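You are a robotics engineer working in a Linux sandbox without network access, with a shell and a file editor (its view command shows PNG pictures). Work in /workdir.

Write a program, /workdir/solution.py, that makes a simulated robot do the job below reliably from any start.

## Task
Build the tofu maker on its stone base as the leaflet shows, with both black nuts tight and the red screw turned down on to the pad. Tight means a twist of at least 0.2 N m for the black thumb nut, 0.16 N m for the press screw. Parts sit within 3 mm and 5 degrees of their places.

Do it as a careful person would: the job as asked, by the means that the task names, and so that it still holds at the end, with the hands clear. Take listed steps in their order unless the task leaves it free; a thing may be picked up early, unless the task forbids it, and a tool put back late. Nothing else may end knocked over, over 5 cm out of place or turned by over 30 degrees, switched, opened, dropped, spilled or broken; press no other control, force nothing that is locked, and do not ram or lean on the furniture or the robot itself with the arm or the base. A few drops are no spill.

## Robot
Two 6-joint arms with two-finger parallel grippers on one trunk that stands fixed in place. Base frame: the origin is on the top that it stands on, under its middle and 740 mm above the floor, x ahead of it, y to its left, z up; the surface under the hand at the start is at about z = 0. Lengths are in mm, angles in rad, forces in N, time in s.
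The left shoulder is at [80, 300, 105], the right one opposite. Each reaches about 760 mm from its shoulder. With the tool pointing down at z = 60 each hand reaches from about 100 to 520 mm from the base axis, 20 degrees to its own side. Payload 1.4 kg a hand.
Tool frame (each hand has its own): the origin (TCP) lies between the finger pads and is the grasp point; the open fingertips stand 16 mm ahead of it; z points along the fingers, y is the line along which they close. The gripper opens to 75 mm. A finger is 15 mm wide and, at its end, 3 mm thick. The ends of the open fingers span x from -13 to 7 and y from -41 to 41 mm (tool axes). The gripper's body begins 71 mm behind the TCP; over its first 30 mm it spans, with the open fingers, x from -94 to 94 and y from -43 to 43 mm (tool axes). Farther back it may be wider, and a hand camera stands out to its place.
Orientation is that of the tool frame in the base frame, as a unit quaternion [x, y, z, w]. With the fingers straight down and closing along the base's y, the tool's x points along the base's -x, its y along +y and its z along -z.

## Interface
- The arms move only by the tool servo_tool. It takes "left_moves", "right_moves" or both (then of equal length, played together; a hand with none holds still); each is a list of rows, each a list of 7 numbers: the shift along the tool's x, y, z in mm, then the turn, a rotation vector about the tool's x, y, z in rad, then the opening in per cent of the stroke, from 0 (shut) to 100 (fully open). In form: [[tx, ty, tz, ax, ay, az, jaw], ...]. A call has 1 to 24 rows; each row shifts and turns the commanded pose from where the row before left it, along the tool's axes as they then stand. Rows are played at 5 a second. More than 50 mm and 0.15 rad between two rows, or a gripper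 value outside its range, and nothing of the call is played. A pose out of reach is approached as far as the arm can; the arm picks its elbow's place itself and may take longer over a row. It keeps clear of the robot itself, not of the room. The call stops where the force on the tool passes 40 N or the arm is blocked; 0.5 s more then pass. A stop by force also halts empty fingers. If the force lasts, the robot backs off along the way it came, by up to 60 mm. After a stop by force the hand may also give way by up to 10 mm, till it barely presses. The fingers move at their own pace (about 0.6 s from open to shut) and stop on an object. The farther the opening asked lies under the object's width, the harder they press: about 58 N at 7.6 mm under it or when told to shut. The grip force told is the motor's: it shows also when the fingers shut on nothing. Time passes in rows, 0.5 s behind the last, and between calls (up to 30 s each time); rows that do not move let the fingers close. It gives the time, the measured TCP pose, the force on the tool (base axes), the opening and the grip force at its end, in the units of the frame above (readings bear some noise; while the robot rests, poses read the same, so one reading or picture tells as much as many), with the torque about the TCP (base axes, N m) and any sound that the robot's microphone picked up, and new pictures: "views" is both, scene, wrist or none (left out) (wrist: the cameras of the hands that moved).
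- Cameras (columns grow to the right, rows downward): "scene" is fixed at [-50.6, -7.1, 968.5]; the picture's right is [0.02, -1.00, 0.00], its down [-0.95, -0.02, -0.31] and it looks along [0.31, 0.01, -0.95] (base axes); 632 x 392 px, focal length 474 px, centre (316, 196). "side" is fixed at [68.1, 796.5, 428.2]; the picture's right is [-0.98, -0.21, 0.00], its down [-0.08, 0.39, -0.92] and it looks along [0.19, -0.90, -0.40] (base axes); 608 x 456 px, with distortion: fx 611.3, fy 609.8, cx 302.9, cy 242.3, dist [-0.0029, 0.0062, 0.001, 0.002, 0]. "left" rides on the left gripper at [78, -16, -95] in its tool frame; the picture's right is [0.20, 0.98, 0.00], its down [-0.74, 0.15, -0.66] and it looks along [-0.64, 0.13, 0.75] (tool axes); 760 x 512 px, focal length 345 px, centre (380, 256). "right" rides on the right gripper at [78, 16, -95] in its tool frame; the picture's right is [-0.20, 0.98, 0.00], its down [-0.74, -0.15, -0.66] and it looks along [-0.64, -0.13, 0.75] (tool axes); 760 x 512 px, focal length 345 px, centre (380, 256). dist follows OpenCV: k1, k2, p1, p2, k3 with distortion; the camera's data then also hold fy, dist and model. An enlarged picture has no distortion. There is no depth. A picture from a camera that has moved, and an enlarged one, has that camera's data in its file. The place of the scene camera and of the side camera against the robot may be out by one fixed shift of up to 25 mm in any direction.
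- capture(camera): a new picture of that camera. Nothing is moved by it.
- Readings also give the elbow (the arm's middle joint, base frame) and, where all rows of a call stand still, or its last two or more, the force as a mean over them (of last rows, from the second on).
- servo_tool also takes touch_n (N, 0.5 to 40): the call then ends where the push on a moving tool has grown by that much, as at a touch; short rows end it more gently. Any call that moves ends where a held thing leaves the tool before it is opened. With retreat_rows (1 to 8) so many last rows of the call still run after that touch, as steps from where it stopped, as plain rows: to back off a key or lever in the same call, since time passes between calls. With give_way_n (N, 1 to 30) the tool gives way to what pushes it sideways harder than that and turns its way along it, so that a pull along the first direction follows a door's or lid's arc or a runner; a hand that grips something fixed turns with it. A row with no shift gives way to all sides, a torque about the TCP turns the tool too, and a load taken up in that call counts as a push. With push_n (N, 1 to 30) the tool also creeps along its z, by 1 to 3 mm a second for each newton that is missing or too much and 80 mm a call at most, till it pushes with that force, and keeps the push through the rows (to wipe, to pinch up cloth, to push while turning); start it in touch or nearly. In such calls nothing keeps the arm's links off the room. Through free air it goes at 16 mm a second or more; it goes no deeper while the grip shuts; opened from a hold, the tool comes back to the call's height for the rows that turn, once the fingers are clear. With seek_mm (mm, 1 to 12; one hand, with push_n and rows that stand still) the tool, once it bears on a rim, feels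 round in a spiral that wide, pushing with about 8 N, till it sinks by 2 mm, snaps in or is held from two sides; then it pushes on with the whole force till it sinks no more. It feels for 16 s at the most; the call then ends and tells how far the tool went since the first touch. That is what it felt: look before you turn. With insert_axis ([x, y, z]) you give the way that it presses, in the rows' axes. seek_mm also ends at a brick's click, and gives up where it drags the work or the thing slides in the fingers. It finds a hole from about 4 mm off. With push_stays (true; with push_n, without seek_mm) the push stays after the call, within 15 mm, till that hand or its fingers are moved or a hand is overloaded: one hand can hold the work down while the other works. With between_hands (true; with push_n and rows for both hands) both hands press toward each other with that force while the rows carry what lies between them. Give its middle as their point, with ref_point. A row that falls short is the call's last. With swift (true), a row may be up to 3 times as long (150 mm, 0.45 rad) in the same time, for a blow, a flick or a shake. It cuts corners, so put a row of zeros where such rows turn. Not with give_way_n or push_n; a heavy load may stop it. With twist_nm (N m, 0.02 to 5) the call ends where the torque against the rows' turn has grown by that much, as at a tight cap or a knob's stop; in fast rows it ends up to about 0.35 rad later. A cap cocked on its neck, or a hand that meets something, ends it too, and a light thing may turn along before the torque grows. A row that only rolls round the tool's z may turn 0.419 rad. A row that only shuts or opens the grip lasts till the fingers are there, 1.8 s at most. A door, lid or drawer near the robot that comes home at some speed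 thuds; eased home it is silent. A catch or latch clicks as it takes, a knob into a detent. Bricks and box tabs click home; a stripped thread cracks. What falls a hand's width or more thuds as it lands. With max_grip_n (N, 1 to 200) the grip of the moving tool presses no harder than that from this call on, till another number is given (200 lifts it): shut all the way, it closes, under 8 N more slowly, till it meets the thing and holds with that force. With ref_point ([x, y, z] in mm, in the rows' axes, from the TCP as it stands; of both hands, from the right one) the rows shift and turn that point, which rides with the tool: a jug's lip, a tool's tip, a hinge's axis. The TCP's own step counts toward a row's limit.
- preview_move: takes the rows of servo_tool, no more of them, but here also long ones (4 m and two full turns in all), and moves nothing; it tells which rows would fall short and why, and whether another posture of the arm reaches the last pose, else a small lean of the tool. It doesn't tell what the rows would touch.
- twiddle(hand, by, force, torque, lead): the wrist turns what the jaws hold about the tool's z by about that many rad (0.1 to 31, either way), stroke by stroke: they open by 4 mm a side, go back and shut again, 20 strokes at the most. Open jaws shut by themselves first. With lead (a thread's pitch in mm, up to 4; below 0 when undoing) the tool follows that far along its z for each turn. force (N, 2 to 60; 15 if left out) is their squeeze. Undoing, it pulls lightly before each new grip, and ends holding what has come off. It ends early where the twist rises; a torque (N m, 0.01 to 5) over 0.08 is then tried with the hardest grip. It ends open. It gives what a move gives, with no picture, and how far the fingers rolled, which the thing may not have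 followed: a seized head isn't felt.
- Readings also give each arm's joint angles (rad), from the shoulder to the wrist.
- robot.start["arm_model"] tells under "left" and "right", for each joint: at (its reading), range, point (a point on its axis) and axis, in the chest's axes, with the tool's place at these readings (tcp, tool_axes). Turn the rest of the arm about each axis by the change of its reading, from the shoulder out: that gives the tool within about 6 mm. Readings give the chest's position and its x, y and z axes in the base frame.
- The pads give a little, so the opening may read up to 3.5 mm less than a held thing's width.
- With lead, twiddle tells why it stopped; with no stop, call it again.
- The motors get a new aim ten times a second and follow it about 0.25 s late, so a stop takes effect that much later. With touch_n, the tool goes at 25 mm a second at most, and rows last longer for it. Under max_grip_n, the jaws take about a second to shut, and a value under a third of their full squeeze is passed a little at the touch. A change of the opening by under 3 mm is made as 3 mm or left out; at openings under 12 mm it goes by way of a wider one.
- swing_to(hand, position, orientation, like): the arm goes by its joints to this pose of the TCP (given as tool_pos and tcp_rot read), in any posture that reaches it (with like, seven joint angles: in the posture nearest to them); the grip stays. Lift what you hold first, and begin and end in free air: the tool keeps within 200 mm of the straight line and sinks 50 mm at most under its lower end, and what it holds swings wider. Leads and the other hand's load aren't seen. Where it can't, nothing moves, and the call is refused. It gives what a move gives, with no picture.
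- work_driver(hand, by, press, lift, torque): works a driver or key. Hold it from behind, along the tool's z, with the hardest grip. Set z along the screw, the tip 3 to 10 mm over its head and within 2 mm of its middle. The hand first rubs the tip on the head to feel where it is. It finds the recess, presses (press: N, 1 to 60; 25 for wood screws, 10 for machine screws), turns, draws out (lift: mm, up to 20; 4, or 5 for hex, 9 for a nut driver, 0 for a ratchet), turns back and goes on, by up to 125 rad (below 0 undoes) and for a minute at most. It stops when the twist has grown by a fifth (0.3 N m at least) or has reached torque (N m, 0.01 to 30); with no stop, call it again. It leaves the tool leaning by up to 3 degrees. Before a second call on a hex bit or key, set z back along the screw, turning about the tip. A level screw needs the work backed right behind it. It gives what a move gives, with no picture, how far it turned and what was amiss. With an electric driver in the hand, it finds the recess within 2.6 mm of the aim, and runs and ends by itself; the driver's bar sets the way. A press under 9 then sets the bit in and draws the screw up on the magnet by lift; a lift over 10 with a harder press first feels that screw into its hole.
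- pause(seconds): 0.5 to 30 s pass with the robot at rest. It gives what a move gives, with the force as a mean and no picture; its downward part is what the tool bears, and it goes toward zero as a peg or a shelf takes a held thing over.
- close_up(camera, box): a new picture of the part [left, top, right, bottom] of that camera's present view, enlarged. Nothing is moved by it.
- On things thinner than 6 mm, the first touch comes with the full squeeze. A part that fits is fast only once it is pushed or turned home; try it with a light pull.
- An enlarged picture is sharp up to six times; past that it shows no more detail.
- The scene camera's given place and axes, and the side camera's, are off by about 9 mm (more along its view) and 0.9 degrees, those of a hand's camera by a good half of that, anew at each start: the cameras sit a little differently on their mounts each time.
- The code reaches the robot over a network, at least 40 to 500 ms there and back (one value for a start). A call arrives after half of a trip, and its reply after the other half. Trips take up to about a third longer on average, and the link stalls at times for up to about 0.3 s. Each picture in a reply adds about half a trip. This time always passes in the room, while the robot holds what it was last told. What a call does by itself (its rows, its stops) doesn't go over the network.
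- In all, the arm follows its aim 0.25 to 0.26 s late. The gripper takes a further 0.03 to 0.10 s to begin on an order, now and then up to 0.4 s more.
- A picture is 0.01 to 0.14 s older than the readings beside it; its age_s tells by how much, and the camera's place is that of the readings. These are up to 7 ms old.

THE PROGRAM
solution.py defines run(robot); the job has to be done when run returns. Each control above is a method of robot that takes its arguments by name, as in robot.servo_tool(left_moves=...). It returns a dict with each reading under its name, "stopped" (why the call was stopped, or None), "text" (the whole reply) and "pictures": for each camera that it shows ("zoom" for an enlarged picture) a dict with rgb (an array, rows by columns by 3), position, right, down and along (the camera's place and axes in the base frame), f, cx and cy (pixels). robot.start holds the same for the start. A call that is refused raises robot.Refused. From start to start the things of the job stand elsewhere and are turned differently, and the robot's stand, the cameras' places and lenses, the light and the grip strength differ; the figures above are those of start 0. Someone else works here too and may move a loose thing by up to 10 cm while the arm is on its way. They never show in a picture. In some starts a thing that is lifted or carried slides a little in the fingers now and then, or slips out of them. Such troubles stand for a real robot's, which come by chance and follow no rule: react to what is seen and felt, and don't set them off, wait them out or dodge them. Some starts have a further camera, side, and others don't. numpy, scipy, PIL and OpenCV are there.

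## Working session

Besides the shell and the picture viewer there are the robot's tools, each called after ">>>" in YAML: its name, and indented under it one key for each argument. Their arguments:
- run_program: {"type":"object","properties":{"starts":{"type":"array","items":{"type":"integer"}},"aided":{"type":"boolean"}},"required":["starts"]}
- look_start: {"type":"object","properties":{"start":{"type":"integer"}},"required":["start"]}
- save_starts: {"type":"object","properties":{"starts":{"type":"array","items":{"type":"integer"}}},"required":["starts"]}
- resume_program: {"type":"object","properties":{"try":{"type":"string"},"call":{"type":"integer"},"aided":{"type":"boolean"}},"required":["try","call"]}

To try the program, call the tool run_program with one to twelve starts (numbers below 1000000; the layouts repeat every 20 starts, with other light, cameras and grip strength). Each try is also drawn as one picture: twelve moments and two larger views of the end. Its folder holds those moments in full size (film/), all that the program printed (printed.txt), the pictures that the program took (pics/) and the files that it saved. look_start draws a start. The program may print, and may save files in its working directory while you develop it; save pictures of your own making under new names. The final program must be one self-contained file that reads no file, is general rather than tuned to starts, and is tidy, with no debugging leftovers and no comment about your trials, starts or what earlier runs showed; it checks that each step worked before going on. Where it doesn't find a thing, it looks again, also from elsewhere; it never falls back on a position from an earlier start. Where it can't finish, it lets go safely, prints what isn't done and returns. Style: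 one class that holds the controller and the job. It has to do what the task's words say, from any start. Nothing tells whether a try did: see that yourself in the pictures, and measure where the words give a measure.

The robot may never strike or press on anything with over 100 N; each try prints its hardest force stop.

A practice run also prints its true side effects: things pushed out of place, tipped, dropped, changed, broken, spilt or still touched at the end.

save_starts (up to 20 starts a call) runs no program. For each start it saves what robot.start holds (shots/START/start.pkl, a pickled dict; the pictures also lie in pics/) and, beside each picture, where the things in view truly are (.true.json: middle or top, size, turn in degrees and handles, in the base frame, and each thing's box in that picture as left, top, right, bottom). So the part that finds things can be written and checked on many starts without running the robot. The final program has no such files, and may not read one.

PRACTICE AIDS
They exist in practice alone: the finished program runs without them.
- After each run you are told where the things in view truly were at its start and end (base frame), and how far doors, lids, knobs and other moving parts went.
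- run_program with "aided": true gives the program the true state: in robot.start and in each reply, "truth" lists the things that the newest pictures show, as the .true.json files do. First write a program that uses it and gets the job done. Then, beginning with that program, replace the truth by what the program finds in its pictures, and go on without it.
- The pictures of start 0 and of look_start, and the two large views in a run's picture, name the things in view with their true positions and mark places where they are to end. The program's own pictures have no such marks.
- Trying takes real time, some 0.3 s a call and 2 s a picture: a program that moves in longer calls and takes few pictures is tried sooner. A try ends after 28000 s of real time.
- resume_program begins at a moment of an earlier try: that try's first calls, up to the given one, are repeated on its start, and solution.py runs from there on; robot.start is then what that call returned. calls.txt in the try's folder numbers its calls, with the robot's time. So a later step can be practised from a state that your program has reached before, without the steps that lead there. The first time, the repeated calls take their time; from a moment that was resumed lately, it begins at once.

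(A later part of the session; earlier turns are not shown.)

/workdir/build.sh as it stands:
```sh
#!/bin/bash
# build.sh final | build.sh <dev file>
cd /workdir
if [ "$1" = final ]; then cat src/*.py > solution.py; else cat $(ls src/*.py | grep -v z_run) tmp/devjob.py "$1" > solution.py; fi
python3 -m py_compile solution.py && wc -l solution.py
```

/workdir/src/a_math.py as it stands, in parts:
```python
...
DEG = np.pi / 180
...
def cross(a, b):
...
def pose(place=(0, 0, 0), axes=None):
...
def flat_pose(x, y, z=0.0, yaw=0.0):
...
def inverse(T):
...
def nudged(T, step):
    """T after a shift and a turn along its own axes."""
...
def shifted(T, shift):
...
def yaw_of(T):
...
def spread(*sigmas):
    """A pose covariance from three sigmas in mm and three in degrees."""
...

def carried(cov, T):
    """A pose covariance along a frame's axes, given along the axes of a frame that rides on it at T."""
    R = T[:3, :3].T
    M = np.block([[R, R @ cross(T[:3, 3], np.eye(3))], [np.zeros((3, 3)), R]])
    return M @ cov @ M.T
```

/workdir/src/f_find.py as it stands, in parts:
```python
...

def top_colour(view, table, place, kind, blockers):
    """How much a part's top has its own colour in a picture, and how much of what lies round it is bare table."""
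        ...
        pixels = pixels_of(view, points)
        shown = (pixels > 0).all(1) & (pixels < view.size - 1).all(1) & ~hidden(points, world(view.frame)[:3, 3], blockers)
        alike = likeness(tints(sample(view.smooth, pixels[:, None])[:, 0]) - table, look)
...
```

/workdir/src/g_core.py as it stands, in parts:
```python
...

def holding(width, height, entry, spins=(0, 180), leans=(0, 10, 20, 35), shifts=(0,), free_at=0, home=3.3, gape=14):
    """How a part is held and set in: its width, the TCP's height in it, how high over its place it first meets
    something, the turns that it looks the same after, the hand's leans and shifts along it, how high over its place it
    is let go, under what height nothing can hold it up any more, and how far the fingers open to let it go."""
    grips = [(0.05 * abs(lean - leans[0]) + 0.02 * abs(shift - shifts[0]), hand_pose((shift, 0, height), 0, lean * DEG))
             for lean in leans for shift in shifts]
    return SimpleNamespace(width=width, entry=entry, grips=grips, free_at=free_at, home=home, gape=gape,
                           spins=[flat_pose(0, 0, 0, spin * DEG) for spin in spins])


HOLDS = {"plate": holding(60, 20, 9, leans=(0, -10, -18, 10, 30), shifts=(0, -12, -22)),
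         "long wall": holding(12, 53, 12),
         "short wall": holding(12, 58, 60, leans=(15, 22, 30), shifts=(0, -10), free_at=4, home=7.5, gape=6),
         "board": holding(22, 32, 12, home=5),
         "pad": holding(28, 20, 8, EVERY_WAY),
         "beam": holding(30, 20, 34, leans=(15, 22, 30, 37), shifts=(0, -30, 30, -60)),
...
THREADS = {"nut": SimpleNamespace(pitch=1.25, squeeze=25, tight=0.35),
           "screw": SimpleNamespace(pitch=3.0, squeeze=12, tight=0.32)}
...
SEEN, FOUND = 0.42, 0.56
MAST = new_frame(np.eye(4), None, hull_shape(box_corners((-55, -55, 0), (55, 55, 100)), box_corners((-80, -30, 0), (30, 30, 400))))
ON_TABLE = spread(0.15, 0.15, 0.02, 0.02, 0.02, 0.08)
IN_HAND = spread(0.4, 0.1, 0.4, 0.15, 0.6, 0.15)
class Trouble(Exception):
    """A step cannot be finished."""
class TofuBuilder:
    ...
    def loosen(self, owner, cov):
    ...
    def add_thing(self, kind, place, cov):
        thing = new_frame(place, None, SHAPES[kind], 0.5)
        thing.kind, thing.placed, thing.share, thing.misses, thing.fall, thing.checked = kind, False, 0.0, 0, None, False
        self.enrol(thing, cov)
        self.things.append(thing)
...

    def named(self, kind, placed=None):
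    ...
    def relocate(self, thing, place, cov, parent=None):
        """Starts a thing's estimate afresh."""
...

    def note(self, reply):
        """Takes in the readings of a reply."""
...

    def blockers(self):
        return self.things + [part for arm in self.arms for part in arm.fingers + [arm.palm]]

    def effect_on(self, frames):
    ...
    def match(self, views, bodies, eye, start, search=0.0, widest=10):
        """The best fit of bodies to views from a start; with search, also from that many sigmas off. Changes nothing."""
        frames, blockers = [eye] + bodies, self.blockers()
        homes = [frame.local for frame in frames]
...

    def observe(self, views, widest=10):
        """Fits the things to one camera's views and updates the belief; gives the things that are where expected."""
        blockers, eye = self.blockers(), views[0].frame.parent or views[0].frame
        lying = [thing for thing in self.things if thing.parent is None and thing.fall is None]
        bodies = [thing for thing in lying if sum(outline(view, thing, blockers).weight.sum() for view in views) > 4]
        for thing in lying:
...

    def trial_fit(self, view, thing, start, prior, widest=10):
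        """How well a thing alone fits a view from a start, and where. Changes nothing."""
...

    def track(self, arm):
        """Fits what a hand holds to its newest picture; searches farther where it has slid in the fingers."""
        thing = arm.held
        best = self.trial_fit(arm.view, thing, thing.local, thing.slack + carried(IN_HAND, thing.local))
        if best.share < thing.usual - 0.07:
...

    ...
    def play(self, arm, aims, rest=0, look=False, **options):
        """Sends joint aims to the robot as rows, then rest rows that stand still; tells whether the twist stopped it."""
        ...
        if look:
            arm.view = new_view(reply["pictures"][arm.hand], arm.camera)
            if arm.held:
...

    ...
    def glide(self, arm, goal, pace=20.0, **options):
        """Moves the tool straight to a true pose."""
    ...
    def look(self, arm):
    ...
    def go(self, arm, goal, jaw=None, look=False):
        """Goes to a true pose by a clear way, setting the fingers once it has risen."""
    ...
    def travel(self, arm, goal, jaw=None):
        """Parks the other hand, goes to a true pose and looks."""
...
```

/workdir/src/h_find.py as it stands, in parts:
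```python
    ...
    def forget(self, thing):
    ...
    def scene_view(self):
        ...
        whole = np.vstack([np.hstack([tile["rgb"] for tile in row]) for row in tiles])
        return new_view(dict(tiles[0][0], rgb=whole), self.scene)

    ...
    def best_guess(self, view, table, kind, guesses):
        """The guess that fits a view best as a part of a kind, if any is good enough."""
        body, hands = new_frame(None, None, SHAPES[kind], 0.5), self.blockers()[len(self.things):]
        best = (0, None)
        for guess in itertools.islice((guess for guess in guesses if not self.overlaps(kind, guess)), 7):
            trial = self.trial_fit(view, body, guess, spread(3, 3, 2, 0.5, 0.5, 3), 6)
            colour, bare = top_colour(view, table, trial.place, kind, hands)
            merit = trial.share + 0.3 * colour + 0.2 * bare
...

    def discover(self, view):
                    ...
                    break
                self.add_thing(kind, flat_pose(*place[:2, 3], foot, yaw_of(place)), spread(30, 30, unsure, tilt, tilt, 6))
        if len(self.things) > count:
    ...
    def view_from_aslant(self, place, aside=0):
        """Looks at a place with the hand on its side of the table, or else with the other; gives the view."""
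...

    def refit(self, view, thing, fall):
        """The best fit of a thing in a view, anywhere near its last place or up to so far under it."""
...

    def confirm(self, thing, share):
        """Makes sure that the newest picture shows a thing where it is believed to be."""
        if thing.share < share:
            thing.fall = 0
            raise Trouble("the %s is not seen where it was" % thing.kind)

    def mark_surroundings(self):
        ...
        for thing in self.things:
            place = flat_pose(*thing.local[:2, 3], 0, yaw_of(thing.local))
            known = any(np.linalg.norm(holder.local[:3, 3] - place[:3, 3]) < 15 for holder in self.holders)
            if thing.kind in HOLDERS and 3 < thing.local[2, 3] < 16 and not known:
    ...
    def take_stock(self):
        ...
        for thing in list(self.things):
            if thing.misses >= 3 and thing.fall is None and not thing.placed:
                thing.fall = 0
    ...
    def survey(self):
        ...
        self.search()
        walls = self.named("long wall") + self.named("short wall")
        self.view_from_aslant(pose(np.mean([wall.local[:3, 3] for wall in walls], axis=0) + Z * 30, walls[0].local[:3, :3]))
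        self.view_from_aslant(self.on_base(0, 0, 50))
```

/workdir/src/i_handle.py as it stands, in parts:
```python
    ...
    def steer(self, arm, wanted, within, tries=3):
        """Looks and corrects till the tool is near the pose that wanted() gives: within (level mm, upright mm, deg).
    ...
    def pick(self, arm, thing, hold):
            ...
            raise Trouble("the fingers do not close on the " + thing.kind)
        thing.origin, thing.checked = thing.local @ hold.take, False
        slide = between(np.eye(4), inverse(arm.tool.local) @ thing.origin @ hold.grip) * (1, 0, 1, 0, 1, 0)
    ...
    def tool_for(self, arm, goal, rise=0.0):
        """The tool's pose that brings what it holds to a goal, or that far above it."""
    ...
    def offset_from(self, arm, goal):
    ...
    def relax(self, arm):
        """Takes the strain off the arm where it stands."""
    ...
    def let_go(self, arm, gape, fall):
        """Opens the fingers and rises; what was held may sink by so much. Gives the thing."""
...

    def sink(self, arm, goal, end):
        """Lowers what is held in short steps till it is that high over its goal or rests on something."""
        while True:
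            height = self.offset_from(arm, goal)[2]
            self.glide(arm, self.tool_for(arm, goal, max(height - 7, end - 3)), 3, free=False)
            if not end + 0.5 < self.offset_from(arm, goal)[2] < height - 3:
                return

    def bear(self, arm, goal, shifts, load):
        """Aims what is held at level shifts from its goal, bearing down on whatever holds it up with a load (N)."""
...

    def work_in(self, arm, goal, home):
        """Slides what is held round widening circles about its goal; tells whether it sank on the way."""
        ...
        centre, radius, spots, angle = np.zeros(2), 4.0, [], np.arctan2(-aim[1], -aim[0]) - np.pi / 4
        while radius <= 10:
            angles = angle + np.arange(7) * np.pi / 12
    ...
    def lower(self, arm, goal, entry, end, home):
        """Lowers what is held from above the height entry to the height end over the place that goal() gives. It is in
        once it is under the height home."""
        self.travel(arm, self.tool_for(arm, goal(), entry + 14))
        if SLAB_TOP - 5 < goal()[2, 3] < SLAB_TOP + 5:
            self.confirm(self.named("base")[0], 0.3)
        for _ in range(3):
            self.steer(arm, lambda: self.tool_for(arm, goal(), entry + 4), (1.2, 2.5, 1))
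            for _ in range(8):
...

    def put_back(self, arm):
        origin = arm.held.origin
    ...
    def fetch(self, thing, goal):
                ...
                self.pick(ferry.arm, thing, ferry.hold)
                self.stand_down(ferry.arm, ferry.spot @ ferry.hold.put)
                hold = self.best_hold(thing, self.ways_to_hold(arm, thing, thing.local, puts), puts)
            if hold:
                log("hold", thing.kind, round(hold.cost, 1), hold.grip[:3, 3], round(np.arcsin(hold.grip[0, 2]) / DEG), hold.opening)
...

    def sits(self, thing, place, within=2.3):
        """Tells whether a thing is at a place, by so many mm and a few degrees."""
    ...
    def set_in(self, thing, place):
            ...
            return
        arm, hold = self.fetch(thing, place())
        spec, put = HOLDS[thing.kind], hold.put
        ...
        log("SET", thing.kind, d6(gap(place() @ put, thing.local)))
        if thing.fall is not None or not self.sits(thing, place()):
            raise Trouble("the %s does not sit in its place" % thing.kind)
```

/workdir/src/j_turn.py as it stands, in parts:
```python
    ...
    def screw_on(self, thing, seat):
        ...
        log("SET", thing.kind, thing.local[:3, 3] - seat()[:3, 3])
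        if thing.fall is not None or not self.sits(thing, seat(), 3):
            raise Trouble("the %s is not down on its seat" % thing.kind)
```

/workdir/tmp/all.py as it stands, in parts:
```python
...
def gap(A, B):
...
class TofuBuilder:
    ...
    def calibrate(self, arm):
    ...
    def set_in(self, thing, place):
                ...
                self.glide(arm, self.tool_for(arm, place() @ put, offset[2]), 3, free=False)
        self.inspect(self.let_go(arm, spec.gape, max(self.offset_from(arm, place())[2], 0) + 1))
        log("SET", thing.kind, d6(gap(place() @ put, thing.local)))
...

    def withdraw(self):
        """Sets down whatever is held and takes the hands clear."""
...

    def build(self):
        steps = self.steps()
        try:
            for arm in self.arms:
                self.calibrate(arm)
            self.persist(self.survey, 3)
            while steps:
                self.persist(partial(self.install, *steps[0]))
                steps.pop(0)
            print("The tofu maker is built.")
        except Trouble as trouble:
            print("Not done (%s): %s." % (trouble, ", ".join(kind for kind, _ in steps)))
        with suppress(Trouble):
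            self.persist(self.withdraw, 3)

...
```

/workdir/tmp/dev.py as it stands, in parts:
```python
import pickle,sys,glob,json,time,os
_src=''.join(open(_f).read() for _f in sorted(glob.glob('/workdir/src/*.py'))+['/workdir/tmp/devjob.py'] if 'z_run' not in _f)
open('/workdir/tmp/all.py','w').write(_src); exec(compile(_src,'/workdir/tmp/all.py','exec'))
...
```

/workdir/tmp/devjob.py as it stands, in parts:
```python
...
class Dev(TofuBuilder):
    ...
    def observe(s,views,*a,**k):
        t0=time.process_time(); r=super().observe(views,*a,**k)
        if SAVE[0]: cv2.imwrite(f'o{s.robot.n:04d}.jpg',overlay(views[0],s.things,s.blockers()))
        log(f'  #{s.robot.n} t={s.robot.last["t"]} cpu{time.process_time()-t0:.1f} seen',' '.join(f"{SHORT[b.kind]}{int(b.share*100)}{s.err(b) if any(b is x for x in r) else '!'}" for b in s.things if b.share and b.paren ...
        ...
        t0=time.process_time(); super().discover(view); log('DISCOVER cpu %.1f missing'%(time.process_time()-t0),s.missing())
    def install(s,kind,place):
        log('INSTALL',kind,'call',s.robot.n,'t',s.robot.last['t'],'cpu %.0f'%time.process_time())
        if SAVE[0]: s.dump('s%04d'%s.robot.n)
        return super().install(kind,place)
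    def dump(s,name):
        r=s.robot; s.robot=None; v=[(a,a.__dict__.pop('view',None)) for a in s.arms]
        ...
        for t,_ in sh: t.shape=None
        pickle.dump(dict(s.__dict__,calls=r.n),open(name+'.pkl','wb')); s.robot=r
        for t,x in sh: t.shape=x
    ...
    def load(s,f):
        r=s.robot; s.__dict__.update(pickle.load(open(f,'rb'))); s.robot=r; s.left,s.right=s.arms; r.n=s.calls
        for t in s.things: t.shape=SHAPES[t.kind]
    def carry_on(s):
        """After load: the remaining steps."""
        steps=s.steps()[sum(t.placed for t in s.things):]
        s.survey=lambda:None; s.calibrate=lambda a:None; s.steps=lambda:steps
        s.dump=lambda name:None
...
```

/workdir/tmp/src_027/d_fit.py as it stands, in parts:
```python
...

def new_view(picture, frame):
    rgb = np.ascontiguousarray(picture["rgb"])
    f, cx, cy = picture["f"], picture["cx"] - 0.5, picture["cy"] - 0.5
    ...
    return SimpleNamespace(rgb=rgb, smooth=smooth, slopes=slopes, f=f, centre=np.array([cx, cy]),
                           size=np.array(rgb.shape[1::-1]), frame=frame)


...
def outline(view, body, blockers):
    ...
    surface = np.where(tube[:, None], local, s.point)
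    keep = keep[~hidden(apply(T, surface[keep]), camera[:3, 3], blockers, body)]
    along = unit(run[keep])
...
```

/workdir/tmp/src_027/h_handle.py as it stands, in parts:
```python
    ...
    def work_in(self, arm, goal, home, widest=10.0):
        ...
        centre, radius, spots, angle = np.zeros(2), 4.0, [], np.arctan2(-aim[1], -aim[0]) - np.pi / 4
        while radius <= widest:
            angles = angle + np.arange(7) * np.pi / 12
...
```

```bash
cd /workdir && cp -r src src_029 && python3 - <<'EOF'
import re
def sub(p,old,new,n=1):
    s=open(p).read(); assert old in s,(p,old); open(p,'w').write(s.replace(old,new) if n==0 else s.replace(old,new,n))
def between_(p,a,b,new):
    s=open(p).read(); i=s.index(a); j=s.index(b,i) if b else len(s); open(p,'w').write(s[:i]+new+s[j:])
# --- views carry the hands that hide things in them
sub('src/d_fit.py','def new_view(picture, frame):\n','def new_view(picture, frame, hands=()):\n')
sub('src/d_fit.py','''size=np.array(rgb.shape[1::-1]), frame=frame)
''','''size=np.array(rgb.shape[1::-1]), frame=frame, hands=list(hands))


def frozen(view):
    """The view, with its camera and the hands kept where they are now."""
    frame, *hands = (new_frame(world(part), None, part.shape, part.margin) for part in [view.frame] + view.hands)
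    return SimpleNamespace(**dict(vars(view), frame=frame, hands=hands))
''')
sub('src/d_fit.py','camera[:3, 3], blockers, body)]','camera[:3, 3], blockers + view.hands, body)]')
sub('src/f_find.py','def top_colour(view, table, place, kind, blockers):','def top_colour(view, table, place, kind):')
sub('src/f_find.py','world(view.frame)[:3, 3], blockers)','world(view.frame)[:3, 3], view.hands)')
sub('src/a_math.py','''


def carried(cov, T):
    """A pose covariance along a frame's axes, given along the axes of a frame that rides on it at T."""
    R = T[:3, :3].T
    M = np.block([[R, R @ cross(T[:3, 3], np.eye(3))], [np.zeros((3, 3)), R]])
    return M @ cov @ M.T
''','''

def carrier(T):
    """The matrix that turns a small motion of a frame into that of a frame that rides on it at T."""
    R = T[:3, :3].T
    return np.block([[R, R @ cross(T[:3, 3], np.eye(3))], [np.zeros((3, 3)), R]])


def carried(cov, T):
    return carrier(T) @ cov @ carrier(T).T


def levelled(T, height):
    return flat_pose(*T[:2, 3], height, yaw_of(T))

''')
g='src/g_core.py'
sub(g,'''    def blockers(self):
        return self.things + [part for arm in self.arms for part in arm.fingers + [arm.palm]]
''','''    def view_of(self, picture, camera):
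        return new_view(picture, camera, [part for arm in self.arms for part in arm.fingers + [arm.palm]])
''')
sub(g,'frames, blockers = [eye] + bodies, self.blockers()','frames, blockers = [eye] + bodies, self.things')
sub(g,'blockers, eye = self.blockers(), views[0].frame.parent or views[0].frame','eye = views[0].frame.parent or views[0].frame')
sub(g,'sum(outline(view, thing, blockers).weight.sum()','sum(outline(view, thing, self.things).weight.sum()')
between_(g,'    def trial_fit(','    def track(','''    def trial_fit(self, views, thing, start, prior, widest=10):
        """How well a thing alone fits views from a start, and where. Changes nothing."""
        home, thing.local = thing.local, start
        blockers = [body for body in self.things if body is not thing] + [thing]
        cov = fit(views, [thing], blockers, [thing], prior, widest)
        share, amount = support(look_for(views, [thing], blockers, 3))
        place, thing.local = thing.local, home
        return SimpleNamespace(share=share, amount=amount, place=place, cov=cov)

''')
sub(g,'self.trial_fit(arm.view, thing','self.trial_fit([arm.view], thing',0)
sub(g,'arm.view = new_view(reply["pictures"][arm.hand], arm.camera)','arm.view = self.view_of(reply["pictures"][arm.hand], arm.camera)')
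sub(g,'''        thing.kind, thing.placed, thing.share, thing.misses, thing.fall, thing.checked = kind, False, 0.0, 0, None, False
''','''        vars(thing).update(kind=kind, placed=False, share=0.0, misses=0, fall=None, checked=False, levels=[0.0])
''')
sub(g,'''    def note(self, reply):''','''    def tie(self, thing, place, play):
        """Starts a thing's estimate afresh at a place on the base, which holds it there within some play."""
        base = self.named("base")[0]
        effect = carrier(inverse(base.local) @ place)
        thing.local = place
        self.cov[thing.block, :] = effect @ self.cov[base.block, :]
        self.cov[:, thing.block] = self.cov[:, base.block] @ effect.T
        self.loosen(thing, play)

    def note(self, reply):''')
sub(g,'free_at=0, home=3.3, gape=14):','free_at=0, home=4, gape=14, stir=10):')
sub(g,'''is let go, under what height nothing can hold it up any more, and how far the fingers open to let it go."""''','''is let go, under what height nothing can hold it up any more, how far the fingers open to let it go, and how
    widely it may be slid about on what holds it up."""''')
sub(g,'home=home, gape=gape,\n','home=home, gape=gape, stir=stir,\n')
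sub(g,'"long wall": holding(12, 53, 12),','"long wall": holding(12, 53, 12, leans=(0, 10, 20, 35, -10, -20), shifts=(0, 20, -20), home=4.5),')
sub(g,'home=7.5, gape=6),','home=7.5, gape=6, stir=4),')
sub(g,'ON_TABLE =','LEVEL = spread(3, 3, 0.2, 0.3, 0.3, 2)\nON_TABLE =')
h='src/h_find.py'
sub(h,'return new_view(dict(tiles[0][0], rgb=whole), self.scene)','return self.view_of(dict(tiles[0][0], rgb=whole), self.scene)')
sub(h,'''        body, hands = new_frame(None, None, SHAPES[kind], 0.5), self.blockers()[len(self.things):]
        best = (0, None)
''','''        body, best = new_frame(None, None, SHAPES[kind], 0.5), (0, None)
''')
sub(h,'self.trial_fit(view, body, guess','self.trial_fit([view], body, guess')
sub(h,'trial.place, kind, hands)','trial.place, kind)')
sub(h,'flat_pose(*place[:2, 3], foot, yaw_of(place))','levelled(place, foot)')
between_(h,'    def refit(','    def confirm(','''    def refit(self, views, thing, fall):
        """The best fit of a thing in views, anywhere near its last place or up to so far under it."""
        top = thing.local
        starts = [shifted(top, -Z * depth) for depth in np.linspace(0, fall, int(abs(fall) / 5) + 1)]
        trials = [self.trial_fit(views, thing, start, spread(2, 2, 2, 1.5, 1.5, 2), 6) for start in starts]
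        if max(trial.share for trial in trials) < 0.68:
            for start in starts[::-2]:
                thing.local = start
                for step in likely_steps(views[-1], [thing], self.things, [thing], spread(8, 8, 3, 4, 3, 6), self.draws, 3):
                    trials.append(self.trial_fit(views, thing, nudged(start, step), spread(3, 3, 3, 3, 3, 3), 5))
        thing.local = top
        best = max(trials, key=lambda trial: np.sqrt(trial.amount) * (trial.share - 0.35))
        log("INSPECT", thing.kind, "%.2f %.0f" % (best.share, best.amount), d6(gap(top, best.place)), [round(float(t.share), 2) for t in trials])
        return best

    def settled(self, views, thing, free):
        """A fit as good as the free one with the thing level at a height that it may rest at, or None."""
        for start in (levelled(free.place, height) for height in thing.levels):
            miss = gap(start, free.place)
            if abs(miss[2]) < 4.5 and np.linalg.norm(miss[3:]) < 6 * DEG:
                trial = self.trial_fit(views, thing, start, LEVEL, 6)
                log("  level", "%.2f" % trial.share, d6(miss))
                if trial.share > free.share - 0.04:
                    return trial
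        return None

    def inspect(self, thing):
        """Looks at a thing that was let go, fell or was not seen, and fits it afresh; forgets it if it is not there."""
        fall, views = min(thing.fall, thing.local[2, 3]), []
        for aside in (0, -60, 60):
            view = self.view_from_aslant(thing.local @ pose(thing.shape.ball[0] * (0, 0, 0.7) - Z * fall / 2), aside)
            views.append(frozen(view))
            free = self.refit(views, thing, fall)
            level = self.settled(views, thing, free)
            best = level or free
            if best.share > (FOUND - 0.04 if len(views) > 1 else FOUND + 0.06 if level else 1):
                thing.placed = thing.placed and self.sits(best.place, thing.kind, thing.local, 4)
                self.relocate(thing, best.place, LEVEL if level else spread(2, 2, 1, 1, 1, 2))
                thing.fall, thing.misses, thing.checked = None, 0, True
                self.observe([view], 3)
                return
        if thing.placed and support(look_for(views, [thing], self.things, 3))[0] > 0.3:
            thing.fall, thing.misses = None, 0
        else:
            self.forget(thing)

''')
sub(h,'''            place = flat_pose(*thing.local[:2, 3], 0, yaw_of(thing.local))
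''','''            place = levelled(thing.local, 0)
''')
sub(h,"if thing.misses >= 3 and thing.fall is None and not thing.placed:","if thing.misses >= 3 and thing.fall is None:")
between_(h,'        walls = self.named("long wall") + self.named("short wall")',None,'''        self.view_from_aslant(self.on_base(0, 0, 50))
        walls = self.named("long wall") + self.named("short wall")
        self.view_from_aslant(pose(np.mean([wall.local[:3, 3] for wall in walls], axis=0) + Z * 30, walls[0].local[:3, :3]))
''')
i='src/i_handle.py'
sub(i,'thing.origin, thing.checked = thing.local @ hold.take, False','thing.origin, thing.checked, thing.levels = thing.local @ hold.take, False, [0.0, thing.local[2, 3]]')
between_(i,'    def sink(','    def bear(','''    def sink(self, arm, goal, end):
        """Lowers what is held in short steps till it is that high over its goal or rests on something."""
        heights = [np.inf, np.inf, self.offset_from(arm, goal)[2]]
        while end + 0.5 < heights[-1] < heights[-3] - 2.5:
            self.glide(arm, self.tool_for(arm, goal, max(heights[-1] - 4.5, end - 3)), 3, free=False)
            heights.append(self.offset_from(arm, goal)[2])

''')
sub(i,'def work_in(self, arm, goal, home):','def work_in(self, arm, goal, home, widest):')
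sub(i,'while radius <= 10:','while radius <= widest:')
between_(i,'        for _ in range(3):\n            self.steer(arm, lambda: self.tool_for','    def put_back(','''        widest, height, dodge = HOLDS[arm.held.kind].stir, entry, np.zeros(6)
        for _ in range(40 // widest):
            self.steer(arm, lambda: self.tool_for(arm, nudged(goal(), dodge), height + 4), (1.2, 2.5, 1))
            for _ in range(8):
                self.sink(arm, nudged(goal(), dodge), end)
                self.look(arm)
                log("   sunk", d6(gap(goal(), world(arm.held))), arm.force)
                if self.offset_from(arm, goal())[2] < home:
                    return
                if not self.work_in(arm, goal, home, widest):
                    break
            height = self.offset_from(arm, goal())[2] + 2
            dodge = self.draws.uniform(-1, 1, 6) * (1.5, 0.5, 0, 0, 2 * DEG, 0.3 * DEG)
            self.glide(arm, self.tool_for(arm, goal(), height + 8), 8, look=True)
            if any(thing.placed and thing.misses >= 3 for thing in self.things):
                break
        raise Trouble("the %s does not go in" % arm.held.kind)

    def stand_down(self, arm, place, entry=3):
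        """Sets what is held at a place where it stands free."""
        self.lower(arm, lambda: place, entry, 0, 4)
        self.inspect(self.let_go(arm, 14, 1))

''')
sub(i,'''        self.travel(arm, self.tool_for(arm, goal(), entry + 14))
''','''        if arm.held.kind not in THREADS:
            arm.held.levels.append(goal()[2, 3])
        self.travel(arm, self.tool_for(arm, goal(), entry + 14))
''')
sub(i,'''                self.stand_down(ferry.arm, ferry.spot @ ferry.hold.put)
''','''                self.stand_down(ferry.arm, ferry.spot @ ferry.hold.put)
                self.confirm(thing, SEEN)
''')
between_(i,'    def sits(','        arm, hold = self.fetch(thing, place())','''    @staticmethod
    def sits(actual, kind, place, within=2.6):
        """Tells whether a pose of a part is at a place, by so many mm and a few degrees."""
        misses = [gap(place @ spin, actual) for spin in HOLDS[kind].spins[:2]]
        if len(HOLDS[kind].spins) > 2:
            misses = [np.r_[misses[0][:3], cross(Z, actual[:3, 2])]]
        return any(max(np.hypot(*miss[:2]), abs(miss[2])) < within and np.linalg.norm(miss[3:]) < 4 * DEG for miss in misses)

    def set_in(self, thing, place):
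        """Fetches a part, sets it at the place that place() gives, and checks that it sits there."""
        if self.sits(thing.local, thing.kind, place()):
            return
''')
between_(i,'        if thing.fall is not None or not self.sits(thing, place()):',None,'''        if thing.fall is not None or not self.sits(thing.local, thing.kind, place()):
            raise Trouble("the %s does not sit in its place" % thing.kind)
        self.tie(thing, place() @ put, spread(0.7, 0.7, 0.2, 0.3, 0.15, 0.5))
        self.observe([self.left.view], 3)
''')
j='src/j_turn.py'
sub(j,'not self.sits(thing, seat(), 3)','not self.sits(thing.local, thing.kind, seat(), 3)')
sub(j,'''            thing.fall = 0
            self.relax(arm)''','''            thing.fall, thing.levels = 0, [seat()[2, 3]]
            self.relax(arm)''')
d='tmp/devjob.py'
sub(d,'s.blockers()','s.things')
EOF
grep -n "blockers()" src/*.py tmp/devjob.py
```

```text
(no output)
```

```bash
cd /workdir && cat > tmp/ed.py <<'EOF'
def sub(p,old,new,n=1):
    s=open(p).read(); assert old in s,(p,old); open(p,'w').write(s.replace(old,new) if n==0 else s.replace(old,new,n))
def span(p,a,b,new):
    s=open(p).read(); i=s.index(a); j=s.index(b,i) if b else len(s); open(p,'w').write(s[:i]+new+s[j:])
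A,B,C,D,E,F,G,H,I,J,K=['/workdir/src/'+n+'.py' for n in 'a_math b_shape c_parts d_fit e_arm f_find g_core h_find i_handle j_turn k_job'.split()]
DEV='/workdir/tmp/devjob.py'
EOF
cd tmp && python3 - <<'EOF'
from ed import *
sub(H,'''and fits it afresh; forgets it if it is not there."""''','''and fits it afresh; gives the view that shows it.
        Forgets the thing if it is not there."""''')
sub(H,'''                self.observe([view], 3)
                return
''','''                self.observe([view], 3)
                return view
''')
sub(H,'''            self.forget(thing)

    def confirm''','''            self.forget(thing)
        return None

    def confirm''')
sub(I,"        self.inspect(self.let_go(arm, spec.gape, max(","        view = self.inspect(self.let_go(arm, spec.gape, max(")
sub(I,"if thing.fall is not None or not self.sits(thing.local","if view is None or not self.sits(thing.local")
sub(I,"self.observe([self.left.view], 3)","self.observe([view], 3)")
span(K,'    def install(','    def withdraw(','''    def next_step(self):
        for kind, place in self.steps():
            if not any(np.linalg.norm(thing.local[:3, 3] - place()[:3, 3]) < 15 for thing in self.named(kind, True)):
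                return kind, place
        return None

    def install(self, kind, place):
        thing = min(self.named(kind, False), key=lambda thing: np.linalg.norm(thing.local[:3, 3] - place()[:3, 3]))
        (self.screw_on if kind in THREADS else self.set_in)(thing, place)
        thing.placed = True

    def advance(self):
        """Does the first step that is not done; tells whether there was one."""
        self.take_stock()
        step = self.next_step()
        if step:
            self.install(*step)
        return bool(step)

    def persist(self, action, tries=8):
        """Does an action, beginning it anew after each mishap."""
        for left in reversed(range(tries)):
            try:
                return action()
            except (Trouble, self.robot.Refused) as trouble:
                log("TROUBLE", self.robot.n, trouble)
                print("%s; %s" % (trouble, "trying again" if left else "giving up"))
        raise Trouble("too many mishaps")

''')
span(K,'    def build(',None,'''    def build(self):
        try:
            for arm in self.arms:
                self.calibrate(arm)
            self.persist(self.survey, 3)
            if all(self.persist(self.advance) for _ in range(2 * len(KIT))):
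                raise Trouble("parts keep coming out of their places")
            print("The tofu maker is built.")
        except Trouble as trouble:
            undone = self.missing() + [thing.kind for thing in self.things if not thing.placed]
            print("Not done (%s): %s." % (trouble, ", ".join(kind for kind in undone if kind != "base")))
        with suppress(Trouble):
            self.persist(self.withdraw, 3)
''')
span(DEV,'    def carry_on(',None,'''    def carry_on(s):
        s.survey=lambda:None; s.calibrate=lambda a:None
        s.build()
''')
sub(DEV,"        for t in s.things: t.shape=SHAPES[t.kind]\n","        for t in s.things: t.shape=SHAPES[t.kind]; vars(t).setdefault('levels',[0.])\n")
sub(DEV,"    def install(s,kind,place):\n        log('INSTALL',kind,'call',s.robot.n,'t',s.robot.last['t'],'cpu %.0f'%time.process_time())\n        if SAVE[0]: s.dump('s%04d'%s.robot.n)\n        return super().install(kind,place)\n",
"    def advance(s):\n        if SAVE[0]: s.dump('s%04d'%s.robot.n)\n        return super().advance()\n    def install(s,kind,place):\n        log('INSTALL',kind,'call',s.robot.n,'t',s.robot.last['t'],'cpu %.0f'%time.process_time())\n        return super().install(kind,place)\n")
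sub(DEV,"pickle.dump(dict(s.__dict__,calls=r.n),","pickle.dump(dict({k:v for k,v in s.__dict__.items() if not callable(v)},calls=r.n),")
EOF
cat > full.py <<'EOF'
def run(robot):
    if robot.start['t']>100:
        robot.close_up(camera='scene',box=[200,60,420,220]); robot.capture(camera='scene')
        try: robot.capture(camera='side')
        except Exception as e: print(e)
        robot.capture(camera='right')
        return
    s=Dev(robot)
    try: s.build()
    except Exception as e: traceback.print_exc(file=LOG[0]); print('CRASH',s.robot.n,repr(e))
    log('END',s.robot.n,s.robot.last['t'],time.process_time())
EOF
cd .. && ./build.sh tmp/full.py && cd tmp && cat > r3.py <<'EOF'
from dev import *
import io
o=io.StringIO()
s=replay(sys.argv[1],int(sys.argv[2]) or None,tol=1e9,out=o)
print('\n'.join(l[:160] for l in o.getvalue().split('\n') if not l.startswith('#') and 'guess' not in l)[-3000:])
EOF
OMP_NUM_THREADS=1 python3 r3.py 029_start64 0 | tail -20; ls ../runs/029_start64/s0*
```

```text
2101 solution.py
DIVERGED call 23: servo_tool ['right_moves', 'views'] vs servo_tool ['left_moves', 'views']
  #8 t=7.8 cpu0.3 seen B72(27 -7 -0) Bm95(27 -6 0) P87(27 -8 -0) L75(28 -7 -1) L72(28 -8 -1) S83(28 -8 -3) S81(28 -8 -2) Sc67(27 -6 -0) Pd65(27 -7 -0) N94(27 -7
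DISCOVER cpu 6.1 missing ['board']
  #9 t=22.4 cpu1.0 seen B69(13 -0 -0) Bm89(12 -1 -0) P85(12 -1 0) Sc65(12 -0 0) N88(12 -1 -0)
DISCOVER cpu 0.6 missing ['board']
DISCOVER cpu 0.7 missing ['board']
  #16 t=35.8 cpu1.0 seen B75(8 -1 -0) Bm92(8 -1 -0) P86(8 -1 0) L71(8 -1 0) S82(8 -1 -0) S84(8 -1 0) N88(9 -1 -0) N84(8 -1 -0)
  #20 t=35.8 cpu0.9 seen B24! Bm71(8 -1 -0) P71(8 -1 0) L77(8 -1 -0) L72(8 -1 -0) S78(8 -1 -0) S79(8 -1 0) Sc2! Pd65(8 -1 -0) N1! Bd64(7 0 -0)
DISCOVER cpu 1.6 missing []
DISCOVER cpu 0.1 missing []

../runs/029_start64/s0026.pkl
../runs/029_start64/s0064.pkl
../runs/029_start64/s0121.pkl
../runs/029_start64/s0163.pkl
../runs/029_start64/s0214.pkl
../runs/029_start64/s0261.pkl
../runs/029_start64/s0280.pkl
../runs/029_start64/s0298.pkl
../runs/029_start64/s0320.pkl
../runs/029_start64/s0418.pkl
../runs/029_start64/s0507.pkl
```

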